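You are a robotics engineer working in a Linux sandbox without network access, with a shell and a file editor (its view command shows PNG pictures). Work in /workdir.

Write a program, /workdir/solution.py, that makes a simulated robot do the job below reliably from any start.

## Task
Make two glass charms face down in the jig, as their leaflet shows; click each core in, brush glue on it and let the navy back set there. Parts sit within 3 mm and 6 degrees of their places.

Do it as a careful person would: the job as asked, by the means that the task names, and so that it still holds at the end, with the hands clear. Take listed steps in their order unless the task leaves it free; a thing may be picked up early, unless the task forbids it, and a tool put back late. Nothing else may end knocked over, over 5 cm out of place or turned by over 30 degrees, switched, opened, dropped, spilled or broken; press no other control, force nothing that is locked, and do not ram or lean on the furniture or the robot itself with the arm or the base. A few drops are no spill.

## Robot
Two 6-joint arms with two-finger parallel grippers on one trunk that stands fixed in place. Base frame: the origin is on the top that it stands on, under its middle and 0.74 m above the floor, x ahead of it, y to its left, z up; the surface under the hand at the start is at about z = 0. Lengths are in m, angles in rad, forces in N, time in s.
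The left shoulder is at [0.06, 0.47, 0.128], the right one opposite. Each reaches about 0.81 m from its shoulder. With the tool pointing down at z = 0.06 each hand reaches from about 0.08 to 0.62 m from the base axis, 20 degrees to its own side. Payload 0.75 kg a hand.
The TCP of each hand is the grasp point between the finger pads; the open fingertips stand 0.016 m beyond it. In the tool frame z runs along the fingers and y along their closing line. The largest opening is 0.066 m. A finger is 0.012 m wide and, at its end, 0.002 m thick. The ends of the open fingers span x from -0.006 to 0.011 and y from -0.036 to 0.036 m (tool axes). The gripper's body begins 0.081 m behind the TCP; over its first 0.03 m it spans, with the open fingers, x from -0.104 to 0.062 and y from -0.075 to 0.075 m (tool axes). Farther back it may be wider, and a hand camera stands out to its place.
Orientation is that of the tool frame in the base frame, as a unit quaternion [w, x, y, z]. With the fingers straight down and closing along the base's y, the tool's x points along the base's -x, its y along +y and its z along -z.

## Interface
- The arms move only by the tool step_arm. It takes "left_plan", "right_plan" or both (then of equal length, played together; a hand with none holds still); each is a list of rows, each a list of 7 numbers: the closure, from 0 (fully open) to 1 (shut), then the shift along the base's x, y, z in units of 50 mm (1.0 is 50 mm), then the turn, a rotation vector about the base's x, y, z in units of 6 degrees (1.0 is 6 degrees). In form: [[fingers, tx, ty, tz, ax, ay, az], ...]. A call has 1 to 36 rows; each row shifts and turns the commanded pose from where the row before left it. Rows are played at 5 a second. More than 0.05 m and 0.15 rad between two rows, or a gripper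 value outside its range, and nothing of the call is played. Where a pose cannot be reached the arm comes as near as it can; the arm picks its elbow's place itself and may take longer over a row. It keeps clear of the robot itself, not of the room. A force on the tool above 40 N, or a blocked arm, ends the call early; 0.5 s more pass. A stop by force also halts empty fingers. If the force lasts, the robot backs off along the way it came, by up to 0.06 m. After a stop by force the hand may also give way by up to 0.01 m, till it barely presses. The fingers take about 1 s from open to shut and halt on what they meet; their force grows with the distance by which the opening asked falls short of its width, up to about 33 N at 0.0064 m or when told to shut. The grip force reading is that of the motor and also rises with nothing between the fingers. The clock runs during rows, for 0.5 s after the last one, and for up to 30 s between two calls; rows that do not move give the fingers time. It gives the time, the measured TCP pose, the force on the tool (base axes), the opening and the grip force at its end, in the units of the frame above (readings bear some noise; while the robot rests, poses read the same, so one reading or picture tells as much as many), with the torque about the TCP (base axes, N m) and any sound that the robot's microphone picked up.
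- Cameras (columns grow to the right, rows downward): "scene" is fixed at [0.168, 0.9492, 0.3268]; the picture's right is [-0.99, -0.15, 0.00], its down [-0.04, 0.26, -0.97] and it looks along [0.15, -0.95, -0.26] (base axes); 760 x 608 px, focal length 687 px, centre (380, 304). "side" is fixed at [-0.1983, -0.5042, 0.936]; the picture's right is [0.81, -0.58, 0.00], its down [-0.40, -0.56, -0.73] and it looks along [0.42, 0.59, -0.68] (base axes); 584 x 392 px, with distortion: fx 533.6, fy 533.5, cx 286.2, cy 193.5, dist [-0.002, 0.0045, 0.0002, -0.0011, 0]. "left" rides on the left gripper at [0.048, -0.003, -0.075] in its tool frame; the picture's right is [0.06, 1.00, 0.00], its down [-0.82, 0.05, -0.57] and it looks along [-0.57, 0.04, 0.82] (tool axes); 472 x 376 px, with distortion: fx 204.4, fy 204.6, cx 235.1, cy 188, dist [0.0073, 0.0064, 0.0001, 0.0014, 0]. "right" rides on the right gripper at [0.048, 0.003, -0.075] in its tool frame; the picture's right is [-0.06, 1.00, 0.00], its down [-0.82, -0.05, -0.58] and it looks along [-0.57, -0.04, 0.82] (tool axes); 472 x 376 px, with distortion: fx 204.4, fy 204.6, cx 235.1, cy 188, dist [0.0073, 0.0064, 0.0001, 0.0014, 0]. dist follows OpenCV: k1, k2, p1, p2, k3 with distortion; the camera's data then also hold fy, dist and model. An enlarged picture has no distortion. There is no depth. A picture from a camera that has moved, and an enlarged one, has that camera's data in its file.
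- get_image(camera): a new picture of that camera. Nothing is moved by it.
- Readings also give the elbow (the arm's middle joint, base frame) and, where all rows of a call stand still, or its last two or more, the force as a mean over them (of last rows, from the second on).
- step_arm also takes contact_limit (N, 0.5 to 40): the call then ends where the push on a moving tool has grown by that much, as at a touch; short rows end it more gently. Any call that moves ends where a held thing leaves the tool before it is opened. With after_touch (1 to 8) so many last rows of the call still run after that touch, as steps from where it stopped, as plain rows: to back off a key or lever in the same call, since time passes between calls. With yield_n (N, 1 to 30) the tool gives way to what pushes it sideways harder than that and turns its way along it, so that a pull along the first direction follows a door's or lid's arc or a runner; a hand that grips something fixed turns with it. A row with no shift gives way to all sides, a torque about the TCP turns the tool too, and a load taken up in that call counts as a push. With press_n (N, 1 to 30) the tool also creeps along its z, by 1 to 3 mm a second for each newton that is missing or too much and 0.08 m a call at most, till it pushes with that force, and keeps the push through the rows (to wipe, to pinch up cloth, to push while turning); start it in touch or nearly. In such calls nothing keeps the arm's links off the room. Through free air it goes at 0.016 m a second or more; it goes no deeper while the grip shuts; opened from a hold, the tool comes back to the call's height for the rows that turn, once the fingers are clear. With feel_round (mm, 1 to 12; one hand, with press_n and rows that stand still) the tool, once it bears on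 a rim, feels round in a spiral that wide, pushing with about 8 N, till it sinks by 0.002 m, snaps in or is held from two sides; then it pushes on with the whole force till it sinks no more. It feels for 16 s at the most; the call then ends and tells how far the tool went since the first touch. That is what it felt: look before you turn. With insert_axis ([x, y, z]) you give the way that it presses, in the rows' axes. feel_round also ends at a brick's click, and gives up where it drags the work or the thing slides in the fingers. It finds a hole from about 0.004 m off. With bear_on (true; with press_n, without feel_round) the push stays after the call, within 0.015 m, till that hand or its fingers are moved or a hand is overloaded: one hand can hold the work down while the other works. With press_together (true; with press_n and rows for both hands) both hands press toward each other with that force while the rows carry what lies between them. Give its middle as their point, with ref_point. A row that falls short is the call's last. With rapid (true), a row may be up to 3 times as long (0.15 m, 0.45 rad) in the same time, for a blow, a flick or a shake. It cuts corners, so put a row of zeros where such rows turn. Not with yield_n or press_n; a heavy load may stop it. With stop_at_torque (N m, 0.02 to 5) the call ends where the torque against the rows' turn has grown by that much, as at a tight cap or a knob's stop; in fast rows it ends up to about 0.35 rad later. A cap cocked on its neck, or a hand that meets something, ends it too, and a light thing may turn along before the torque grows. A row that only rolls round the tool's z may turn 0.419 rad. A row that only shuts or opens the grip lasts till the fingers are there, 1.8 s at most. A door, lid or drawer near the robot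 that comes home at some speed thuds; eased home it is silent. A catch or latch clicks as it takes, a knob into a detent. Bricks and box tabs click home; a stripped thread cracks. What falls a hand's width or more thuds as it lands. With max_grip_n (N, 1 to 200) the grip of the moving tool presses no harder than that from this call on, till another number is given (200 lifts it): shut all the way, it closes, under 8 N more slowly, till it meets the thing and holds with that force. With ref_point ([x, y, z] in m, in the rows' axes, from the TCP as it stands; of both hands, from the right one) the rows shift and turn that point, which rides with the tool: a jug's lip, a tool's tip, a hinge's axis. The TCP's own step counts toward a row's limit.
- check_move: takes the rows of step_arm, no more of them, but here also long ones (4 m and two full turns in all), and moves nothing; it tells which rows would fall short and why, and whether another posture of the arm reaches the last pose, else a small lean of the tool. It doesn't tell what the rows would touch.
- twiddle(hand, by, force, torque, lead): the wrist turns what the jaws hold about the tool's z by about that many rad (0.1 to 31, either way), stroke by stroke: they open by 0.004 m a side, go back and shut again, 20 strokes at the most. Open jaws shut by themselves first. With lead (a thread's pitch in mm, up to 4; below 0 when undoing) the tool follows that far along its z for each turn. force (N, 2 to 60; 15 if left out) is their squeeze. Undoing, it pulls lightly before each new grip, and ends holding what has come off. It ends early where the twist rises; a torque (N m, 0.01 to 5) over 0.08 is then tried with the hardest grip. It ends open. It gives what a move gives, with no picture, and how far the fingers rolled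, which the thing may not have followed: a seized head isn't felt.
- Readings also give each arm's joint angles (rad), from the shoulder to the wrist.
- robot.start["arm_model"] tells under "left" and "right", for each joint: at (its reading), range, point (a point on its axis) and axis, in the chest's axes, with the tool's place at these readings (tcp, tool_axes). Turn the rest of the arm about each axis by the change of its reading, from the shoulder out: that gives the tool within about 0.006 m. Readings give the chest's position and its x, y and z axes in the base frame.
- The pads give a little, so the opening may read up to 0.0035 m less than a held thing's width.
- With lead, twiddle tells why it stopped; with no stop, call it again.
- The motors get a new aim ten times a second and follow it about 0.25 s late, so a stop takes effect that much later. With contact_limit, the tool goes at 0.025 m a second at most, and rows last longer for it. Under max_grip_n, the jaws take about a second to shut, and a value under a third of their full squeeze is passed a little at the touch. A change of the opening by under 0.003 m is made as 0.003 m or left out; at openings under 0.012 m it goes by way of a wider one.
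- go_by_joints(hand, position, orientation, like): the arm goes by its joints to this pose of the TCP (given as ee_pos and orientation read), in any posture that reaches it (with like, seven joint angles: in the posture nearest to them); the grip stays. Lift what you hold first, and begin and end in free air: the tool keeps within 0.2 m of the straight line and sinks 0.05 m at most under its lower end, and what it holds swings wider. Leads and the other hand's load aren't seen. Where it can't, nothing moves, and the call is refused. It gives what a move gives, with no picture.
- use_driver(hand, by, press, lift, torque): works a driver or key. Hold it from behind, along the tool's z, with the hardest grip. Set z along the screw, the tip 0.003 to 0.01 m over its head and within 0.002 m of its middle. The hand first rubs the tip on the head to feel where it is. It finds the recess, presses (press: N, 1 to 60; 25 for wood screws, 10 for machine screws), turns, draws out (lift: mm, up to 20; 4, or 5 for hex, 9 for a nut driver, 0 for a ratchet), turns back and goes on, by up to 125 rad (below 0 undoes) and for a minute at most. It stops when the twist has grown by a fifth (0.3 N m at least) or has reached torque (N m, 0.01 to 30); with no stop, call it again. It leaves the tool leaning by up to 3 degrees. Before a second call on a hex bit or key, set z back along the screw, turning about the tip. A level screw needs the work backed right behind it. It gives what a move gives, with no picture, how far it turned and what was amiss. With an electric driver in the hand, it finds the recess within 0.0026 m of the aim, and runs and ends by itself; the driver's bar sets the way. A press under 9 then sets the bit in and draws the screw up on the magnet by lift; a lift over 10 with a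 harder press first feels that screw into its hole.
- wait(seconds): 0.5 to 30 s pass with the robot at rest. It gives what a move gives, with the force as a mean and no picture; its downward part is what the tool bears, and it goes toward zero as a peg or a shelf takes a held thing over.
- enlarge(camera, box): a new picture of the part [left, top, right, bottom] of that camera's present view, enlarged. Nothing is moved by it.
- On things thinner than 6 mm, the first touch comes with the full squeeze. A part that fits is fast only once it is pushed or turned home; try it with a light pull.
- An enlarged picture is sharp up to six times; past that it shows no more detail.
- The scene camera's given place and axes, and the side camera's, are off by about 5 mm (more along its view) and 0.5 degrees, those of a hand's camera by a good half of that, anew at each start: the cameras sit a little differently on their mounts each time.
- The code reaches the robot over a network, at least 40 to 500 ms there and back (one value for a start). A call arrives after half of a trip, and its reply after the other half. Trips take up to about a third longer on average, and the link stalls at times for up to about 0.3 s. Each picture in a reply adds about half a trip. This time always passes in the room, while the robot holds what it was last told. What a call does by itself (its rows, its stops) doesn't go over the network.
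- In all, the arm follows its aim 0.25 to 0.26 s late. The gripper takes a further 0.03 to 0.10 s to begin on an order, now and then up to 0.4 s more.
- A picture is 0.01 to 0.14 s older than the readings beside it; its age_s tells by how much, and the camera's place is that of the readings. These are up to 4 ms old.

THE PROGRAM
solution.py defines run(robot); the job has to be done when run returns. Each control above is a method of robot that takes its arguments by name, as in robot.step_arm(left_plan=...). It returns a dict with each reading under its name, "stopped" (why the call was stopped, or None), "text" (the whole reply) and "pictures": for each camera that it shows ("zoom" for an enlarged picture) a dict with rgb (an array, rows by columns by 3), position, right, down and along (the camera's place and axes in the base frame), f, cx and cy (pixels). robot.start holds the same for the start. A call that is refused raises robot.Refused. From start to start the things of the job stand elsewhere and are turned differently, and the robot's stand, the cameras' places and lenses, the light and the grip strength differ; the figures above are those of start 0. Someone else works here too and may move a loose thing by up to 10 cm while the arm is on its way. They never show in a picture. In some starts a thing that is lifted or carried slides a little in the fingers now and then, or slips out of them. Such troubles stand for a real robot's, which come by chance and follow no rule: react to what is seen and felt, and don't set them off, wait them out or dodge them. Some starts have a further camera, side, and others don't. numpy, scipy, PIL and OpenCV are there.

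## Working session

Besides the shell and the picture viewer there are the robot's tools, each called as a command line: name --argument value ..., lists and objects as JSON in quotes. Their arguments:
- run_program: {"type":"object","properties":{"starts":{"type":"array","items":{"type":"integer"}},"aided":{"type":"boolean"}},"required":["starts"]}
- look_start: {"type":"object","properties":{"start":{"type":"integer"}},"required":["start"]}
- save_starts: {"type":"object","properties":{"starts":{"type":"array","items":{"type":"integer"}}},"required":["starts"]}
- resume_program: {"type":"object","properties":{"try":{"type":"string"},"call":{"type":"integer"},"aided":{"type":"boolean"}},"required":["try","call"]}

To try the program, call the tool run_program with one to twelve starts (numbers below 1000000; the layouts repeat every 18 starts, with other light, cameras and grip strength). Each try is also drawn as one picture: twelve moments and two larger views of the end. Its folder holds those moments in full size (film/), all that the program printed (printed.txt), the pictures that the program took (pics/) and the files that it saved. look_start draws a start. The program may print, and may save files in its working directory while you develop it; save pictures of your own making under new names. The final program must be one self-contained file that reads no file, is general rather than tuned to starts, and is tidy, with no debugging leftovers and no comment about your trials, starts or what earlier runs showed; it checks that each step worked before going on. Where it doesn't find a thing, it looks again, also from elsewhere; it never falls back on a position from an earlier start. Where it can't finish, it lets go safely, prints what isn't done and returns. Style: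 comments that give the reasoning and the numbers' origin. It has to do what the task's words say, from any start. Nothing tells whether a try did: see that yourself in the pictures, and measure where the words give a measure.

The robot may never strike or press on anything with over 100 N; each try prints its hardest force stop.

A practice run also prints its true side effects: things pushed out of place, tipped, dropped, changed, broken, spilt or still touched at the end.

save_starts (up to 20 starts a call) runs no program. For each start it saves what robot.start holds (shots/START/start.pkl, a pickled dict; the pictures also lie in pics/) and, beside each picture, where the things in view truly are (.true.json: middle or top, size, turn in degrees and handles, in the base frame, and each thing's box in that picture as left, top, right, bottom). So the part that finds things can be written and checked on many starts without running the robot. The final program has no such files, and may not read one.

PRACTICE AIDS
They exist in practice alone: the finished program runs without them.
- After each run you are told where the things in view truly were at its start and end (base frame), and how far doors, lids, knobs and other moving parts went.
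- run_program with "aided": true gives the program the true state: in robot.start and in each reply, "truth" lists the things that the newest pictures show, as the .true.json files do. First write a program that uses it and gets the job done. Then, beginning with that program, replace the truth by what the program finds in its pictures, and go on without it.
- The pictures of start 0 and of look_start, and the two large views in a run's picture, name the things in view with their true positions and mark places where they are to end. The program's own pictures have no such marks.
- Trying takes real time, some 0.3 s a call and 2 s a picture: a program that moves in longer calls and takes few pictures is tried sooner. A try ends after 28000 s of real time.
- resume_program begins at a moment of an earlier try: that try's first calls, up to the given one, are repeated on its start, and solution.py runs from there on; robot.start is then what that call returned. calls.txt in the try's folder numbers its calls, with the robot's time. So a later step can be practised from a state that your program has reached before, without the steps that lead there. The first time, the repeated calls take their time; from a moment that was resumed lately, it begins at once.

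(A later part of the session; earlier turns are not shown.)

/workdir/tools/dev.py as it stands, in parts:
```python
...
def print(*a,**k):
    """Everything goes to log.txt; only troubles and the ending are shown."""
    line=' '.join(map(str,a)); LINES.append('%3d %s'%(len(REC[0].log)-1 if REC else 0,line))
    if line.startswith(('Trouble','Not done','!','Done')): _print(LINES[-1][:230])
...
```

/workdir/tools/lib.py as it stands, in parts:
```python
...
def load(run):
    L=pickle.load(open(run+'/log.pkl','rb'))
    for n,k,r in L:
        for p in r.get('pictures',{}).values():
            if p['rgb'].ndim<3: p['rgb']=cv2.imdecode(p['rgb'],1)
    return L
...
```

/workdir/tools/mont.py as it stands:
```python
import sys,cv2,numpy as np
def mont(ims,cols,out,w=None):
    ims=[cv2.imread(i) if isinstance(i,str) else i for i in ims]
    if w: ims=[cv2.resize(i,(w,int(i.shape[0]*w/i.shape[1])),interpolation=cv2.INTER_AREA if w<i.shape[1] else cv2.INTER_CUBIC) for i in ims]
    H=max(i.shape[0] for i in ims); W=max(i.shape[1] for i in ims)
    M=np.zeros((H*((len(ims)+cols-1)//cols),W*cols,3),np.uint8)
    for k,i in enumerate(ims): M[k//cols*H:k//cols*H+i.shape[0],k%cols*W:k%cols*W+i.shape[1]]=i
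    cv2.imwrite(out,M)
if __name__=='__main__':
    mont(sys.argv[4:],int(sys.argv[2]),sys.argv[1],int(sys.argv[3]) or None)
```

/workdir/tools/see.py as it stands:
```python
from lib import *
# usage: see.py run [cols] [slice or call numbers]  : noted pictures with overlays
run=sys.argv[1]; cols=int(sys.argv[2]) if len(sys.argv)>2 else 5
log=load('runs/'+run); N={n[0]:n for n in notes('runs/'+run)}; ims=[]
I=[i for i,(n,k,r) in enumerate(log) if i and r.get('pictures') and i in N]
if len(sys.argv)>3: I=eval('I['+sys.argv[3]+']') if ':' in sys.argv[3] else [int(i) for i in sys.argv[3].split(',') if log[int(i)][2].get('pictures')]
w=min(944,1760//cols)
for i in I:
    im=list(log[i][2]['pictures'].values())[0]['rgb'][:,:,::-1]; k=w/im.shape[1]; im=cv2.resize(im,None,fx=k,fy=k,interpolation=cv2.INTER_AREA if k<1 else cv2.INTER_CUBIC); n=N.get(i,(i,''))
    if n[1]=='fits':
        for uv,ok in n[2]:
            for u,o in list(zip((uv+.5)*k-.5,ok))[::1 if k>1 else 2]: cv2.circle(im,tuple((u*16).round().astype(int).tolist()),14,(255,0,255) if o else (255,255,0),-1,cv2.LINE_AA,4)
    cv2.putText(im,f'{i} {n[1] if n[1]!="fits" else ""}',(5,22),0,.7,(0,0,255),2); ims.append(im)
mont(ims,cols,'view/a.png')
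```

run_program --starts '[100,101,102,103,104,105,106,107,108,109,110,111]' --aided true

```text
start 100: the program ran to its end; ended at 1175 s after 435 calls; force stops 0; side effects: none; picture: runs/096_start100/film.png
truly, at the start (base frame, m): brass bezel middle [0.408, 0.092, 0.004], turned -137.0 degrees; glass cabochon middle [0.212, 0.45, 0.018], turned -88.0 degrees; picture disc middle [0.294, 0.383, 0.019], turned -88.0 degrees; navy card back middle [0.366, 0.385, 0.019], turned -88.0 degrees; brass bezel middle [0.144, 0.102, 0.004], turned 92.0 degrees; glass cabochon middle [0.25, -0.08, 0.018], turned -90.0 degrees; picture disc middle [0.33, -0.01, 0.019], turned -90.0 degrees; navy card back middle [0.402, -0.01, 0.019], turned -90.0 degrees; inked core middle [0.292, 0.453, 0.02], turned -88.0 degrees; inked core middle [0.33, -0.08, 0.02], turned -90.0 degrees; album page middle [0.375, -0.463, 0.017], turned -90.0 degrees; album page middle [0.375, -0.551, 0.017], turned -90.0 degrees; album front cover middle [0.375, -0.375, 0.018], turned -90.0 degrees; album leaflet middle [0.559, -0.375, 0.133], turned -90.0 degrees; page board middle [0.375, -0.375, 0.008], turned -90.0 degrees; nut board middle [0.245, -0.525, 0.004], turned -90.0 degrees
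truly, at the end (base frame, m): brass bezel middle [0.294, 0.12, 0.024], turned -90.0 degrees; glass cabochon middle [0.285, 0.2, 0.02], turned -91.0 degrees; picture disc middle [0.285, 0.199, 0.024], turned -89.0 degrees; navy card back middle [0.284, 0.2, 0.028], turned -89.0 degrees; brass bezel middle [0.295, 0.199, 0.024], turned -92.0 degrees; glass cabochon middle [0.285, 0.12, 0.02], turned -89.0 degrees; picture disc middle [0.285, 0.12, 0.024], turned -89.0 degrees; navy card back middle [0.285, 0.12, 0.028], turned -90.0 degrees; inked core middle [0.285, 0.2, 0.026], turned -90.0 degrees; inked core middle [0.285, 0.12, 0.026], turned -90.0 degrees; album page middle [0.375, -0.463, 0.017], turned -90.0 degrees; album page middle [0.375, -0.551, 0.017], turned -90.0 degrees; album front cover middle [0.375, -0.375, 0.018], turned -90.0 degrees; album leaflet middle [0.559, -0.375, 0.133], turned -90.0 degrees; page board middle [0.375, -0.375, 0.008], turned -90.0 degrees; album page middle [0.375, -0.287, 0.017], turned -90.0 degrees
 74 Trouble: the right bezel isn't where it was.
129 Trouble: the held thing has left the fingers.
435 Done: both charms are made.
435 ! time 1083

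start 101: the program ran to its end; ended at 1092 s after 388 calls; force stops 0; side effects: none; picture: runs/096_start101/film.png
truly, at the start (base frame, m): brass bezel middle [0.248, 0.277, 0.004], turned -47.0 degrees; glass cabochon middle [0.247, 0.465, 0.018], turned -100.0 degrees; picture disc middle [0.313, 0.382, 0.019], turned -100.0 degrees; navy card back middle [0.383, 0.369, 0.019], turned -100.0 degrees; brass bezel middle [0.385, 0.131, 0.004], turned 32.0 degrees; glass cabochon middle [0.241, -0.089, 0.018], turned -90.0 degrees; picture disc middle [0.321, -0.02, 0.019], turned -90.0 degrees; navy card back middle [0.393, -0.02, 0.019], turned -90.0 degrees; inked core middle [0.325, 0.451, 0.02], turned -100.0 degrees; inked core middle [0.321, -0.09, 0.02], turned -90.0 degrees; album page middle [0.375, -0.463, 0.017], turned -90.0 degrees; album page middle [0.375, -0.551, 0.017], turned -90.0 degrees; album front cover middle [0.375, -0.375, 0.018], turned -90.0 degrees; album leaflet middle [0.559, -0.375, 0.133], turned -90.0 degrees; page board middle [0.375, -0.375, 0.008], turned -90.0 degrees; nut board middle [0.245, -0.525, 0.004], turned -90.0 degrees
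truly, at the end (base frame, m): brass bezel middle [0.294, 0.2, 0.024], turned -90.0 degrees; glass cabochon middle [0.284, 0.2, 0.02], turned -90.0 degrees; picture disc middle [0.284, 0.2, 0.024], turned -89.0 degrees; navy card back middle [0.284, 0.2, 0.028], turned -90.0 degrees; brass bezel middle [0.294, 0.121, 0.024], turned -92.0 degrees; glass cabochon middle [0.285, 0.121, 0.02], turned -90.0 degrees; picture disc middle [0.285, 0.12, 0.024], turned -90.0 degrees; navy card back middle [0.285, 0.12, 0.028], turned -90.0 degrees; inked core middle [0.284, 0.2, 0.026], turned -89.0 degrees; inked core middle [0.285, 0.121, 0.026], turned -90.0 degrees; album page middle [0.375, -0.463, 0.017], turned -90.0 degrees; album page middle [0.375, -0.551, 0.017], turned -90.0 degrees; album front cover middle [0.375, -0.375, 0.018], turned -90.0 degrees; album leaflet middle [0.559, -0.375, 0.133], turned -90.0 degrees; page board middle [0.375, -0.375, 0.008], turned -90.0 degrees; nut board middle [0.245, -0.525, 0.004], turned -90.0 degrees
 50 Trouble: the hand rests on something.
388 Done: both charms are made.
388 ! time 1000

start 102: the program ran to its end; ended at 1163 s after 378 calls; force stops 0; side effects: none; picture: runs/096_start102/film.png
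truly, at the start (base frame, m): brass bezel middle [0.375, 0.475, 0.004], turned 80.0 degrees; glass cabochon middle [0.253, 0.374, 0.018], turned -84.0 degrees; picture disc middle [0.34, 0.313, 0.019], turned -84.0 degrees; navy card back middle [0.412, 0.321, 0.019], turned -84.0 degrees; brass bezel middle [0.152, -0.032, 0.004], turned 145.0 degrees; glass cabochon middle [0.253, -0.093, 0.018], turned -91.0 degrees; picture disc middle [0.334, -0.024, 0.019], turned -91.0 degrees; navy card back middle [0.406, -0.024, 0.019], turned -91.0 degrees; inked core middle [0.333, 0.383, 0.02], turned -84.0 degrees; inked core middle [0.333, -0.094, 0.02], turned -91.0 degrees; album page middle [0.375, -0.463, 0.017], turned -90.0 degrees; album page middle [0.375, -0.551, 0.017], turned -90.0 degrees; album front cover middle [0.375, -0.375, 0.018], turned -90.0 degrees; album leaflet middle [0.559, -0.375, 0.133], turned -90.0 degrees; page board middle [0.375, -0.375, 0.008], turned -90.0 degrees; sample charm middle [0.406, 0.391, 0.014], turned -84.0 degrees
truly, at the end (base frame, m): brass bezel middle [0.294, 0.2, 0.024], turned -91.0 degrees; glass cabochon middle [0.285, 0.2, 0.02], turned -91.0 degrees; picture disc middle [0.284, 0.2, 0.024], turned -91.0 degrees; navy card back middle [0.284, 0.2, 0.028], turned -90.0 degrees; brass bezel middle [0.294, 0.12, 0.024], turned -91.0 degrees; glass cabochon middle [0.284, 0.121, 0.02], turned -91.0 degrees; picture disc middle [0.285, 0.121, 0.024], turned -90.0 degrees; navy card back middle [0.285, 0.12, 0.029], turned -91.0 degrees; inked core middle [0.284, 0.2, 0.026], turned -90.0 degrees; inked core middle [0.285, 0.12, 0.026], turned -90.0 degrees; album page middle [0.375, -0.463, 0.017], turned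 -90.0 degrees; album page middle [0.375, -0.551, 0.017], turned -90.0 degrees; album front cover middle [0.375, -0.375, 0.018], turned -90.0 degrees; album leaflet middle [0.559, -0.375, 0.133], turned -90.0 degrees; page board middle [0.375, -0.375, 0.008], turned -90.0 degrees; left layer board middle [0.332, 0.348, 0.009], turned -84.0 degrees
378 Done: both charms are made.
378 ! time 1070

start 103: the program ran to its end; ended at 1141 s after 378 calls; force stops 0; side effects: none; picture: runs/096_start103/film.png
truly, at the start (base frame, m): brass bezel middle [0.141, 0.134, 0.004], turned -50.0 degrees; glass cabochon middle [0.241, 0.447, 0.018], turned -100.0 degrees; picture disc middle [0.308, 0.364, 0.019], turned -100.0 degrees; navy card back middle [0.379, 0.352, 0.019], turned -100.0 degrees; brass bezel middle [0.389, 0.154, 0.004], turned 173.0 degrees; glass cabochon middle [0.125, -0.07, 0.018], turned -90.0 degrees; picture disc middle [0.206, -0.001, 0.019], turned -90.0 degrees; navy card back middle [0.278, -0.002, 0.019], turned -90.0 degrees; inked core middle [0.32, 0.433, 0.02], turned -100.0 degrees; inked core middle [0.205, -0.071, 0.02], turned -90.0 degrees; brush glue middle [0.27, -0.072, 0.068], turned -90.0 degrees; right layer board middle [0.2, -0.036, 0.022], turned -90.0 degrees; spine strap middle [0.235, -0.199, 0.021], turned -90.0 degrees; album page middle [0.375, -0.199, 0.017], turned -90.0 degrees; charm leaflet middle [0.557, 0.108, 0.133], turned -93.0 degrees; trim board middle [0.235, -0.225, 0.008], turned -90.0 degrees
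truly, at the end (base frame, m): brass bezel middle [0.295, 0.121, 0.024], turned -89.0 degrees; glass cabochon middle [0.284, 0.2, 0.02], turned -90.0 degrees; picture disc middle [0.284, 0.2, 0.024], turned -90.0 degrees; navy card back middle [0.284, 0.2, 0.028], turned -90.0 degrees; brass bezel middle [0.293, 0.201, 0.024], turned -88.0 degrees; glass cabochon middle [0.285, 0.121, 0.02], turned -90.0 degrees; picture disc middle [0.285, 0.121, 0.024], turned -91.0 degrees; navy card back middle [0.285, 0.121, 0.028], turned -90.0 degrees; inked core middle [0.284, 0.2, 0.026], turned -90.0 degrees; inked core middle [0.285, 0.121, 0.026], turned -90.0 degrees; album front cover middle [0.375, -0.375, 0.018], turned -90.0 degrees; album page middle [0.375, -0.463, 0.017], turned -90.0 degrees; page board middle [0.375, -0.375, 0.008], turned -90.0 degrees; album page middle [0.375, -0.287, 0.017], turned -90.0 degrees; left layer board middle [0.309, 0.4, 0.009], turned -100.0 degrees; album back cover middle [0.235, -0.375, 0.012], turned -90.0 degrees
378 Done: both charms are made.
378 ! time 1048

start 104: the program ran to its end; ended at 1256 s after 413 calls; force stops 0; side effects: none; picture: runs/096_start104/film.png
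truly, at the start (base frame, m): brass bezel middle [0.2, 0.145, 0.004], turned -145.0 degrees; glass cabochon middle [0.161, 0.36, 0.018], turned -78.0 degrees; picture disc middle [0.254, 0.309, 0.019], turned -78.0 degrees; navy card back middle [0.324, 0.324, 0.019], turned -78.0 degrees; brass bezel middle [0.375, 0.203, 0.004], turned 178.0 degrees; glass cabochon middle [0.208, -0.086, 0.018], turned -86.0 degrees; picture disc middle [0.283, -0.011, 0.019], turned -86.0 degrees; navy card back middle [0.355, -0.006, 0.019], turned -86.0 degrees; inked core middle [0.24, 0.377, 0.02], turned -78.0 degrees; inked core middle [0.288, -0.081, 0.02], turned -86.0 degrees; album page middle [0.375, -0.463, 0.017], turned -90.0 degrees; album page middle [0.375, -0.551, 0.017], turned -90.0 degrees; album front cover middle [0.375, -0.375, 0.018], turned -90.0 degrees; album leaflet middle [0.559, -0.375, 0.133], turned -90.0 degrees; page board middle [0.375, -0.375, 0.008], turned -90.0 degrees; nut board middle [0.245, -0.525, 0.004], turned -90.0 degrees
truly, at the end (base frame, m): brass bezel middle [0.295, 0.12, 0.024], turned -90.0 degrees; glass cabochon middle [0.285, 0.199, 0.02], turned -88.0 degrees; picture disc middle [0.285, 0.199, 0.024], turned -87.0 degrees; navy card back middle [0.285, 0.199, 0.028], turned -89.0 degrees; brass bezel middle [0.294, 0.199, 0.024], turned -89.0 degrees; glass cabochon middle [0.285, 0.12, 0.02], turned -89.0 degrees; picture disc middle [0.285, 0.12, 0.024], turned -90.0 degrees; navy card back middle [0.285, 0.121, 0.028], turned -90.0 degrees; inked core middle [0.285, 0.199, 0.026], turned -90.0 degrees; inked core middle [0.285, 0.12, 0.026], turned -90.0 degrees; album page middle [0.375, -0.463, 0.017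], turned -90.0 degrees; album page middle [0.375, -0.551, 0.017], turned -90.0 degrees; album front cover middle [0.375, -0.375, 0.018], turned -90.0 degrees; album leaflet middle [0.559, -0.375, 0.133], turned -90.0 degrees; page board middle [0.375, -0.375, 0.008], turned -90.0 degrees; left layer board middle [0.242, 0.342, 0.009], turned -78.0 degrees
 94 Trouble: the right bezel lies askew.
180 Trouble: the held thing has left the fingers.
198 Trouble: the left picture didn't lie right.
413 Done: both charms are made.
413 ! time 1164

start 105: the program ran to its end; ended at 1149 s after 391 calls; force stops 0; side effects: none; picture: runs/096_start105/film.png
truly, at the start (base frame, m): brass bezel middle [0.417, 0.176, 0.004], turned 149.0 degrees; glass cabochon middle [0.22, 0.432, 0.018], turned -110.0 degrees; picture disc middle [0.27, 0.339, 0.019], turned -110.0 degrees; navy card back middle [0.338, 0.314, 0.019], turned -110.0 degrees; brass bezel middle [0.148, 0.194, 0.004], turned -136.0 degrees; glass cabochon middle [0.228, -0.063, 0.018], turned -100.0 degrees; picture disc middle [0.319, -0.008, 0.019], turned -100.0 degrees; navy card back middle [0.39, -0.02, 0.019], turned -100.0 degrees; inked core middle [0.295, 0.404, 0.02], turned -110.0 degrees; inked core middle [0.307, -0.077, 0.02], turned -100.0 degrees; album page middle [0.375, -0.463, 0.017], turned -90.0 degrees; album page middle [0.375, -0.551, 0.017], turned -90.0 degrees; album front cover middle [0.375, -0.375, 0.018], turned -90.0 degrees; album leaflet middle [0.559, -0.375, 0.133], turned -90.0 degrees; page board middle [0.375, -0.375, 0.008], turned -90.0 degrees; nut board middle [0.245, -0.525, 0.004], turned -90.0 degrees
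truly, at the end (base frame, m): brass bezel middle [0.294, 0.119, 0.024], turned -91.0 degrees; glass cabochon middle [0.285, 0.199, 0.02], turned -90.0 degrees; picture disc middle [0.285, 0.2, 0.024], turned -91.0 degrees; navy card back middle [0.285, 0.199, 0.028], turned -91.0 degrees; brass bezel middle [0.295, 0.199, 0.024], turned -91.0 degrees; glass cabochon middle [0.285, 0.119, 0.02], turned -90.0 degrees; picture disc middle [0.285, 0.12, 0.024], turned -90.0 degrees; navy card back middle [0.285, 0.119, 0.028], turned -91.0 degrees; inked core middle [0.285, 0.199, 0.026], turned -91.0 degrees; inked core middle [0.285, 0.119, 0.026], turned -91.0 degrees; album page middle [0.375, -0.463, 0.017], turned -90.0 degrees; album page middle [0.375, -0.551, 0.017], turned -90.0 degrees; album front cover middle [0.375, -0.375, 0.018], turned -90.0 degrees; album leaflet middle [0.559, -0.375, 0.133], turned -90.0 degrees; page board middle [0.375, -0.375, 0.008], turned -90.0 degrees; nut board middle [0.245, -0.525, 0.004], turned -90.0 degrees
391 Done: both charms are made.
391 ! time 1056

start 106: the program ran to its end; ended at 1148 s after 406 calls; force stops 0; side effects: none; picture: runs/096_start106/film.png
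truly, at the start (base frame, m): brass bezel middle [0.233, 0.377, 0.012], turned 33.0 degrees; glass cabochon middle [0.208, 0.458, 0.018], turned -102.0 degrees; picture disc middle [0.272, 0.373, 0.019], turned -102.0 degrees; navy card back middle [0.343, 0.359, 0.019], turned -102.0 degrees; brass bezel middle [0.392, 0.03, 0.009], turned -95.0 degrees; glass cabochon middle [0.25, -0.094, 0.018], turned -87.0 degrees; picture disc middle [0.327, -0.021, 0.019], turned -87.0 degrees; navy card back middle [0.399, -0.017, 0.019], turned -87.0 degrees; inked core middle [0.287, 0.442, 0.02], turned -102.0 degrees; inked core middle [0.33, -0.091, 0.02], turned -87.0 degrees; album page middle [0.375, -0.463, 0.017], turned -90.0 degrees; album page middle [0.375, -0.551, 0.017], turned -90.0 degrees; album front cover middle [0.375, -0.375, 0.018], turned -90.0 degrees; album leaflet middle [0.559, -0.375, 0.133], turned -90.0 degrees; page board middle [0.375, -0.375, 0.008], turned -90.0 degrees; album page middle [0.375, -0.287, 0.017], turned -90.0 degrees
truly, at the end (base frame, m): brass bezel middle [0.294, 0.2, 0.024], turned -90.0 degrees; glass cabochon middle [0.284, 0.201, 0.02], turned -90.0 degrees; picture disc middle [0.284, 0.2, 0.024], turned -89.0 degrees; navy card back middle [0.284, 0.2, 0.028], turned -90.0 degrees; brass bezel middle [0.294, 0.12, 0.024], turned -90.0 degrees; glass cabochon middle [0.284, 0.12, 0.02], turned -90.0 degrees; picture disc middle [0.285, 0.12, 0.024], turned -91.0 degrees; navy card back middle [0.284, 0.119, 0.028], turned -90.0 degrees; inked core middle [0.284, 0.2, 0.026], turned -89.0 degrees; inked core middle [0.285, 0.12, 0.026], turned -90.0 degrees; album page middle [0.375, -0.463, 0.017], turned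 -90.0 degrees; album page middle [0.375, -0.551, 0.017], turned -90.0 degrees; album front cover middle [0.375, -0.375, 0.018], turned -90.0 degrees; album leaflet middle [0.559, -0.375, 0.133], turned -90.0 degrees; page board middle [0.375, -0.375, 0.008], turned -90.0 degrees; nut board middle [0.245, -0.525, 0.004], turned -90.0 degrees
406 Done: both charms are made.
406 ! time 1056

start 107: the program ran to its end; ended at 1156 s after 422 calls; force stops 0; side effects: none; picture: runs/096_start107/film.png
truly, at the start (base frame, m): brass bezel middle [0.403, 0.135, 0.004], turned -157.0 degrees; glass cabochon middle [0.208, 0.437, 0.018], turned -81.0 degrees; picture disc middle [0.298, 0.381, 0.019], turned -81.0 degrees; navy card back middle [0.369, 0.393, 0.019], turned -81.0 degrees; brass bezel middle [0.118, 0.194, 0.004], turned 43.0 degrees; glass cabochon middle [0.268, -0.091, 0.018], turned -88.0 degrees; picture disc middle [0.345, -0.018, 0.019], turned -88.0 degrees; navy card back middle [0.417, -0.016, 0.019], turned -88.0 degrees; inked core middle [0.287, 0.45, 0.02], turned -81.0 degrees; inked core middle [0.348, -0.088, 0.02], turned -88.0 degrees; album page middle [0.375, -0.463, 0.017], turned -90.0 degrees; album page middle [0.375, -0.551, 0.017], turned -90.0 degrees; album front cover middle [0.375, -0.375, 0.018], turned -90.0 degrees; album leaflet middle [0.559, -0.375, 0.133], turned -90.0 degrees; page board middle [0.375, -0.375, 0.008], turned -90.0 degrees; nut board middle [0.245, -0.525, 0.004], turned -90.0 degrees
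truly, at the end (base frame, m): brass bezel middle [0.295, 0.12, 0.024], turned -91.0 degrees; glass cabochon middle [0.285, 0.199, 0.02], turned -90.0 degrees; picture disc middle [0.284, 0.199, 0.024], turned -91.0 degrees; navy card back middle [0.285, 0.199, 0.028], turned -91.0 degrees; brass bezel middle [0.294, 0.2, 0.024], turned -89.0 degrees; glass cabochon middle [0.285, 0.12, 0.02], turned -91.0 degrees; picture disc middle [0.285, 0.12, 0.024], turned -91.0 degrees; navy card back middle [0.285, 0.12, 0.028], turned -91.0 degrees; inked core middle [0.285, 0.199, 0.026], turned -91.0 degrees; inked core middle [0.285, 0.12, 0.026], turned -91.0 degrees; album page middle [0.375, -0.463, 0.017], turned -90.0 degrees; album page middle [0.375, -0.551, 0.017], turned -90.0 degrees; album front cover middle [0.375, -0.375, 0.018], turned -90.0 degrees; album leaflet middle [0.559, -0.375, 0.133], turned -90.0 degrees; page board middle [0.375, -0.375, 0.008], turned -90.0 degrees; nut board middle [0.245, -0.525, 0.004], turned -90.0 degrees
113 Trouble: the held thing has left the fingers.
161 Trouble: the held thing has left the fingers.
204 Trouble: the held thing has left the fingers.
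208 Trouble: the left core isn't in the bezel.
422 Done: both charms are made.
422 ! time 1064

start 108: the program ran to its end; ended at 1201 s after 432 calls; force stops 0; side effects: none; picture: runs/096_start108/film.png
truly, at the start (base frame, m): brass bezel middle [0.447, 0.153, 0.004], turned 99.0 degrees; glass cabochon middle [0.224, 0.382, 0.018], turned -82.0 degrees; picture disc middle [0.313, 0.324, 0.019], turned -82.0 degrees; navy card back middle [0.384, 0.333, 0.019], turned -82.0 degrees; brass bezel middle [0.192, 0.097, 0.004], turned 159.0 degrees; glass cabochon middle [0.33, -0.083, 0.018], turned -93.0 degrees; picture disc middle [0.413, -0.017, 0.019], turned -93.0 degrees; navy card back middle [0.485, -0.02, 0.019], turned -93.0 degrees; inked core middle [0.303, 0.393, 0.02], turned -82.0 degrees; inked core middle [0.41, -0.087, 0.02], turned -93.0 degrees; album page middle [0.425, -0.463, 0.017], turned -90.0 degrees; album page middle [0.425, -0.551, 0.017], turned -90.0 degrees; album front cover middle [0.425, -0.375, 0.018], turned -90.0 degrees; page board middle [0.425, -0.375, 0.008], turned -90.0 degrees; nut board middle [0.295, -0.525, 0.004], turned -90.0 degrees; album back cover middle [0.285, -0.375, 0.012], turned -90.0 degrees
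truly, at the end (base frame, m): brass bezel middle [0.344, 0.201, 0.024], turned -90.0 degrees; glass cabochon middle [0.335, 0.201, 0.02], turned -90.0 degrees; picture disc middle [0.334, 0.201, 0.024], turned -91.0 degrees; navy card back middle [0.335, 0.201, 0.028], turned -91.0 degrees; brass bezel middle [0.344, 0.12, 0.024], turned -87.0 degrees; glass cabochon middle [0.335, 0.12, 0.02], turned -90.0 degrees; picture disc middle [0.335, 0.12, 0.024], turned -90.0 degrees; navy card back middle [0.335, 0.12, 0.028], turned -90.0 degrees; inked core middle [0.335, 0.201, 0.026], turned -91.0 degrees; inked core middle [0.335, 0.12, 0.026], turned -91.0 degrees; album page middle [0.425, -0.463, 0.017], turned -90.0 degrees; album page middle [0.425, -0.551, 0.017], turned -90.0 degrees; album front cover middle [0.425, -0.375, 0.018], turned -90.0 degrees; page board middle [0.425, -0.375, 0.008], turned -90.0 degrees; nut board middle [0.295, -0.525, 0.004], turned -90.0 degrees; left layer board middle [0.303, 0.358, 0.009], turned -82.0 degrees
 76 Trouble: the right bezel isn't where it was.
432 Done: both charms are made.
432 ! time 1110

start 109: the program ran to its end; ended at 1144 s after 406 calls; force stops 0; side effects: none; picture: runs/096_start109/film.png
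truly, at the start (base frame, m): brass bezel middle [0.409, 0.14, 0.004], turned -16.0 degrees; glass cabochon middle [0.272, 0.449, 0.018], turned -118.0 degrees; picture disc middle [0.31, 0.35, 0.019], turned -118.0 degrees; navy card back middle [0.374, 0.316, 0.019], turned -118.0 degrees; brass bezel middle [0.167, -0.104, 0.004], turned -29.0 degrees; glass cabochon middle [0.283, -0.077, 0.018], turned -89.0 degrees; picture disc middle [0.361, -0.005, 0.019], turned -89.0 degrees; navy card back middle [0.433, -0.004, 0.019], turned -89.0 degrees; inked core middle [0.343, 0.411, 0.02], turned -118.0 degrees; inked core middle [0.363, -0.075, 0.02], turned -89.0 degrees; album page middle [0.375, -0.463, 0.017], turned -90.0 degrees; album page middle [0.375, -0.551, 0.017], turned -90.0 degrees; album front cover middle [0.375, -0.375, 0.018], turned -90.0 degrees; album leaflet middle [0.559, -0.375, 0.133], turned -90.0 degrees; page board middle [0.375, -0.375, 0.008], turned -90.0 degrees; nut board middle [0.245, -0.525, 0.004], turned -90.0 degrees
truly, at the end (base frame, m): brass bezel middle [0.294, 0.2, 0.024], turned -90.0 degrees; glass cabochon middle [0.284, 0.2, 0.02], turned -90.0 degrees; picture disc middle [0.285, 0.2, 0.024], turned -91.0 degrees; navy card back middle [0.285, 0.201, 0.029], turned -90.0 degrees; brass bezel middle [0.295, 0.12, 0.024], turned -90.0 degrees; glass cabochon middle [0.285, 0.12, 0.02], turned -90.0 degrees; picture disc middle [0.285, 0.119, 0.024], turned -91.0 degrees; navy card back middle [0.285, 0.12, 0.028], turned -89.0 degrees; inked core middle [0.285, 0.2, 0.026], turned -89.0 degrees; inked core middle [0.285, 0.12, 0.026], turned -90.0 degrees; album page middle [0.375, -0.463, 0.017], turned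 -90.0 degrees; album page middle [0.375, -0.551, 0.017], turned -90.0 degrees; album front cover middle [0.375, -0.375, 0.018], turned -90.0 degrees; album leaflet middle [0.559, -0.375, 0.133], turned -90.0 degrees; page board middle [0.375, -0.375, 0.008], turned -90.0 degrees; nut board middle [0.245, -0.525, 0.004], turned -90.0 degrees
406 Done: both charms are made.
406 ! time 1052

start 110: the program ran to its end; ended at 1324 s after 441 calls; force stops 0; side effects: none; picture: runs/096_start110/film.png
truly, at the start (base frame, m): brass bezel middle [0.177, 0.315, 0.006], turned 99.0 degrees; glass cabochon middle [0.215, 0.418, 0.018], turned -83.0 degrees; picture disc middle [0.304, 0.359, 0.019], turned -83.0 degrees; navy card back middle [0.375, 0.368, 0.019], turned -83.0 degrees; brass bezel middle [0.2, 0.001, 0.004], turned 162.0 degrees; glass cabochon middle [0.304, -0.028, 0.018], turned -93.0 degrees; picture disc middle [0.387, 0.038, 0.019], turned -93.0 degrees; navy card back middle [0.459, 0.035, 0.019], turned -93.0 degrees; inked core middle [0.295, 0.428, 0.02], turned -83.0 degrees; inked core middle [0.384, -0.032, 0.02], turned -93.0 degrees; album page middle [0.425, -0.501, 0.017], turned -90.0 degrees; album page middle [0.425, -0.413, 0.017], turned -90.0 degrees; nut board middle [0.295, -0.475, 0.004], turned -90.0 degrees; album front cover middle [0.425, -0.325, 0.018], turned -90.0 degrees; page board middle [0.425, -0.325, 0.008], turned -90.0 degrees; album back cover middle [0.285, -0.325, 0.012], turned -90.0 degrees
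truly, at the end (base frame, m): brass bezel middle [0.344, 0.251, 0.024], turned -89.0 degrees; glass cabochon middle [0.334, 0.251, 0.02], turned -90.0 degrees; picture disc middle [0.335, 0.251, 0.024], turned -90.0 degrees; navy card back middle [0.334, 0.251, 0.028], turned -90.0 degrees; brass bezel middle [0.345, 0.171, 0.024], turned -87.0 degrees; glass cabochon middle [0.335, 0.171, 0.02], turned -72.0 degrees; picture disc middle [0.335, 0.171, 0.024], turned -90.0 degrees; navy card back middle [0.335, 0.171, 0.029], turned -89.0 degrees; inked core middle [0.335, 0.251, 0.026], turned -90.0 degrees; inked core middle [0.335, 0.171, 0.026], turned -89.0 degrees; album page middle [0.425, -0.501, 0.017], turned -90.0 degrees; album page middle [0.425, -0.413, 0.017], turned -90.0 degrees; nut board middle [0.295, -0.475, 0.004], turned -90.0 degrees; album front cover middle [0.425, -0.325, 0.018], turned -90.0 degrees; left layer board middle [0.294, 0.393, 0.009], turned -83.0 degrees; page board middle [0.425, -0.325, 0.008], turned -90.0 degrees
135 Trouble: the held thing has left the fingers.
139 Trouble: the right glass isn't in the bezel.
441 Done: both charms are made.
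441 ! time 1231

start 111: the program ran to its end; ended at 1621 s after 634 calls; force stops 0; side effects: none; picture: runs/096_start111/film.png
truly, at the start (base frame, m): brass bezel middle [0.108, 0.164, 0.004], turned -178.0 degrees; glass cabochon middle [0.207, 0.392, 0.018], turned -69.0 degrees; picture disc middle [0.307, 0.355, 0.019], turned -69.0 degrees; navy card back middle [0.374, 0.381, 0.019], turned -69.0 degrees; brass bezel middle [0.411, 0.147, 0.004], turned -1.0 degrees; glass cabochon middle [0.235, -0.088, 0.018], turned -74.0 degrees; picture disc middle [0.293, 0.002, 0.019], turned -74.0 degrees; navy card back middle [0.362, 0.021, 0.019], turned -74.0 degrees; inked core middle [0.281, 0.421, 0.02], turned -69.0 degrees; inked core middle [0.312, -0.066, 0.02], turned -74.0 degrees; album page middle [0.375, -0.463, 0.017], turned -90.0 degrees; album page middle [0.375, -0.551, 0.017], turned -90.0 degrees; album front cover middle [0.375, -0.375, 0.018], turned -90.0 degrees; album leaflet middle [0.559, -0.375, 0.133], turned -90.0 degrees; page board middle [0.375, -0.375, 0.008], turned -90.0 degrees; nut board middle [0.245, -0.525, 0.004], turned -90.0 degrees
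truly, at the end (base frame, m): brass bezel middle [0.294, 0.2, 0.024], turned -90.0 degrees; glass cabochon middle [0.285, 0.2, 0.02], turned 123.0 degrees; picture disc middle [0.285, 0.199, 0.024], turned -90.0 degrees; navy card back middle [0.285, 0.2, 0.028], turned -90.0 degrees; brass bezel middle [0.294, 0.119, 0.024], turned -92.0 degrees; glass cabochon middle [0.285, 0.119, 0.02], turned -91.0 degrees; picture disc middle [0.285, 0.119, 0.024], turned -90.0 degrees; navy card back middle [0.284, 0.12, 0.028], turned -90.0 degrees; inked core middle [0.285, 0.2, 0.026], turned -90.0 degrees; inked core middle [0.285, 0.119, 0.026], turned -90.0 degrees; album page middle [0.375, -0.463, 0.017], turned -90.0 degrees; album page middle [0.375, -0.551, 0.017], turned -90.0 degrees; album front cover middle [0.375, -0.375, 0.018], turned -90.0 degrees; album leaflet middle [0.559, -0.375, 0.133], turned -90.0 degrees; page board middle [0.375, -0.375, 0.008], turned -90.0 degrees; nut board middle [0.245, -0.525, 0.004], turned -90.0 degrees
108 Trouble: the held thing has left the fingers.
112 Trouble: the left glass isn't in the bezel.
145 Trouble: the fingers didn't close on the glass.
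359 Trouble: the held thing has left the fingers.
363 Trouble: the right core isn't in the bezel.
393 Trouble: the fingers didn't close on the core.
634 Done: both charms are made.
634 ! time 1529
```

```bash
cd /workdir && awk '$1>=112 && $1<=260' runs/096_start111/log.txt | grep -v "slid \|back by\|nest\|  tab\|board" | cut -c1-130; echo ...; awk '$1>=363 && $1<=470' runs/096_start111/log.txt | grep -v "slid \|back by\|nest\|  tab\|board" | cut -c1-130; awk '$1>=44 && $1<=60' runs/096_start101/log.txt | cut -c1-130
```

```text
112    in bezel 0.36 0.52
112 Trouble: the left glass isn't in the bezel.
116   examine glass [306.91 181.02  16.04] 29 0.28 flipped
130   ring [347.31 254.73   3.  ] 0.79
134   examine glass [346.87 255.11   1.69] 0 0.94 flipped
140 glass 1 [-0.18  0.36  1.3 ] 0.89 yaw -9 lean 0
144    pick [-0.23 -0.75  0.45]
145 Trouble: the fingers didn't close on the glass.
152   examine glass [347.21 257.55   1.77] 0 0.99 flipped
158 glass 1 [-0.04  0.16  1.53] 0.88 yaw -81 lean 0
161    pick [-0.16  0.21  0.23]
176   examine glass [203.47 392.77  18.1 ] 1 1.0 flipped
180 glass 1 [ 0.3  -0.11  0.34] 0.89 yaw -28 lean 0
186    pick [-0.42 -0.23  0.06]
218   examine glass [-70.06 235.7    5.98] 0 0.97 
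222 glass 1 [ 0.22 -0.1   0.13] 0.88 yaw -81 lean 0
226    pick [-0.1   0.56 -0.56]
232    held [-0.1  -0.03  0.95] -0.7 0.9
235    lay [ -0.23   0.21 -10.15]
240    in bezel 0.86 0.86
240    inspect tab 0 0 TRUE bra(294,199 y-90 t0 z28) gla(285,199 y123 t0 z23)
240    disc at [0.12 0.06 0.  ] 0
244 glass -1 [0.53 0.13 1.03] 1.0 yaw -47 lean 10
247    pick [-0.69 -0.02 -0.26]
253    held [-0.06  0.05  0.14] 0.1 0.88
259    lay [  0.35   0.26 -12.05]
...
363    in bezel 0.47 0.64
363 Trouble: the right core isn't in the bezel.
367   examine core [301.37  88.69  18.71] 32 0.43 flipped
381   ring [306.32  60.53   3.  ] 0.91
385   examine core [305.82  61.8    5.09] 17 0.96 
385   print 0.78 -8
389 core -1 [-0.43  0.21 -0.59] 0.78 yaw 126 lean 13
392    pick [ 0.31 -0.43 -0.18]
393 Trouble: the fingers didn't close on the core.
400   examine core [306.11  61.6    2.71] 6 0.94 
400   print 0.81 -1
407   slide from [-0.01 -1.17 -2.44] by [47.63 27.5   0.  ]
422   examine core [358.05  79.13  21.44] 24 0.15 flipped
436   ring [307.44  61.06   3.  ] 0.92
440   examine core [307.5   61.57   2.53] 6 0.96 
440   print 0.84 2
446   slide from [-0.13 -1.03 -2.07] by [47.63 27.5   0.  ]
461   examine core [361.64  84.24  20.56] 1 0.11 flipped
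 46 bezel 1 [-0.03  0.11  0.52] 0.95 yaw 38 lean 0
 50 Trouble: the hand rests on something.
 56   examine bezel [248.81 271.67   0.32] 0 0.94 
 60 bezel 1 [0.08 0.11 0.55] 0.95 yaw 25 lean 0
```

```bash
cd /workdir && awk '$1>=461 && $1<=530' runs/096_start111/log.txt | grep -v "slid \|back by\|nest\|  tab\|board" | cut -c1-130; cat > tools/t1.py <<'EOF'
from lib import *
log=load('runs/096_start111')
for i in (385,389,400,422,440,461):
    print(i,[(t['name'][:4],np.round(np.array(t['centre'])*1e3).tolist(),t['tilt']) for t in log[i][2].get('truth',[]) if 'core' in t['name'] and t['centre'][1]<.1 or 'jig' in t['name']])
EOF
python tools/t1.py; python tools/see.py 096_start111 3 385,389,400
```

```text
461   examine core [361.64  84.24  20.56] 1 0.11 flipped
475   ring [310.67  61.28   3.  ] 0.92
479   examine core [310.89  61.36   2.57] 7 0.93 
479   print 0.82 -3
483 core -1 [0.4  0.32 0.21] 0.94 yaw -55 lean 10
486    pick [-0.26 -0.8  -0.32]
492    held [ 0.1  -0.1   0.44] -3.2 0.96
492   print 0.69 0
495    held [0.1  0.03 0.11] -0.2 1.0
495   print 0.74 0
499    lay [ 0.19 -0.33 -9.19]
504    in bezel 0.79 0.79
504   print 0.61 0
504    inspect tab 0 0 TRUE bra(294,120 y-92 t0 z28) gla(285,120 y-91 t0 z23) pic(284,120 y-90 t0 z24) ink(285,120 y-90 t0 z29)
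504    disc at [ 0.26 -0.11  0.  ] 0
512   click 18 [ 0.85 -0.95 -1.23]
513   brush lean 30
518   holder [ 0.42 -0.68 -0.7 ] 0.93
518   standing 0.75 1
527   brush tip moved [-0.06  0.45  0.46] 0.76
385 [('inke', [308.0, 61.0, 6.0], 14)]
389 [('inke', [308.0, 61.0, 6.0], 14)]
400 [('inke', [308.0, 61.0, 3.0], 6)]
422 [('inke', [310.0, 61.0, 3.0], 6)]
440 [('inke', [310.0, 61.0, 3.0], 6)]
461 [('inke', [313.0, 61.0, 3.0], 5)]
```

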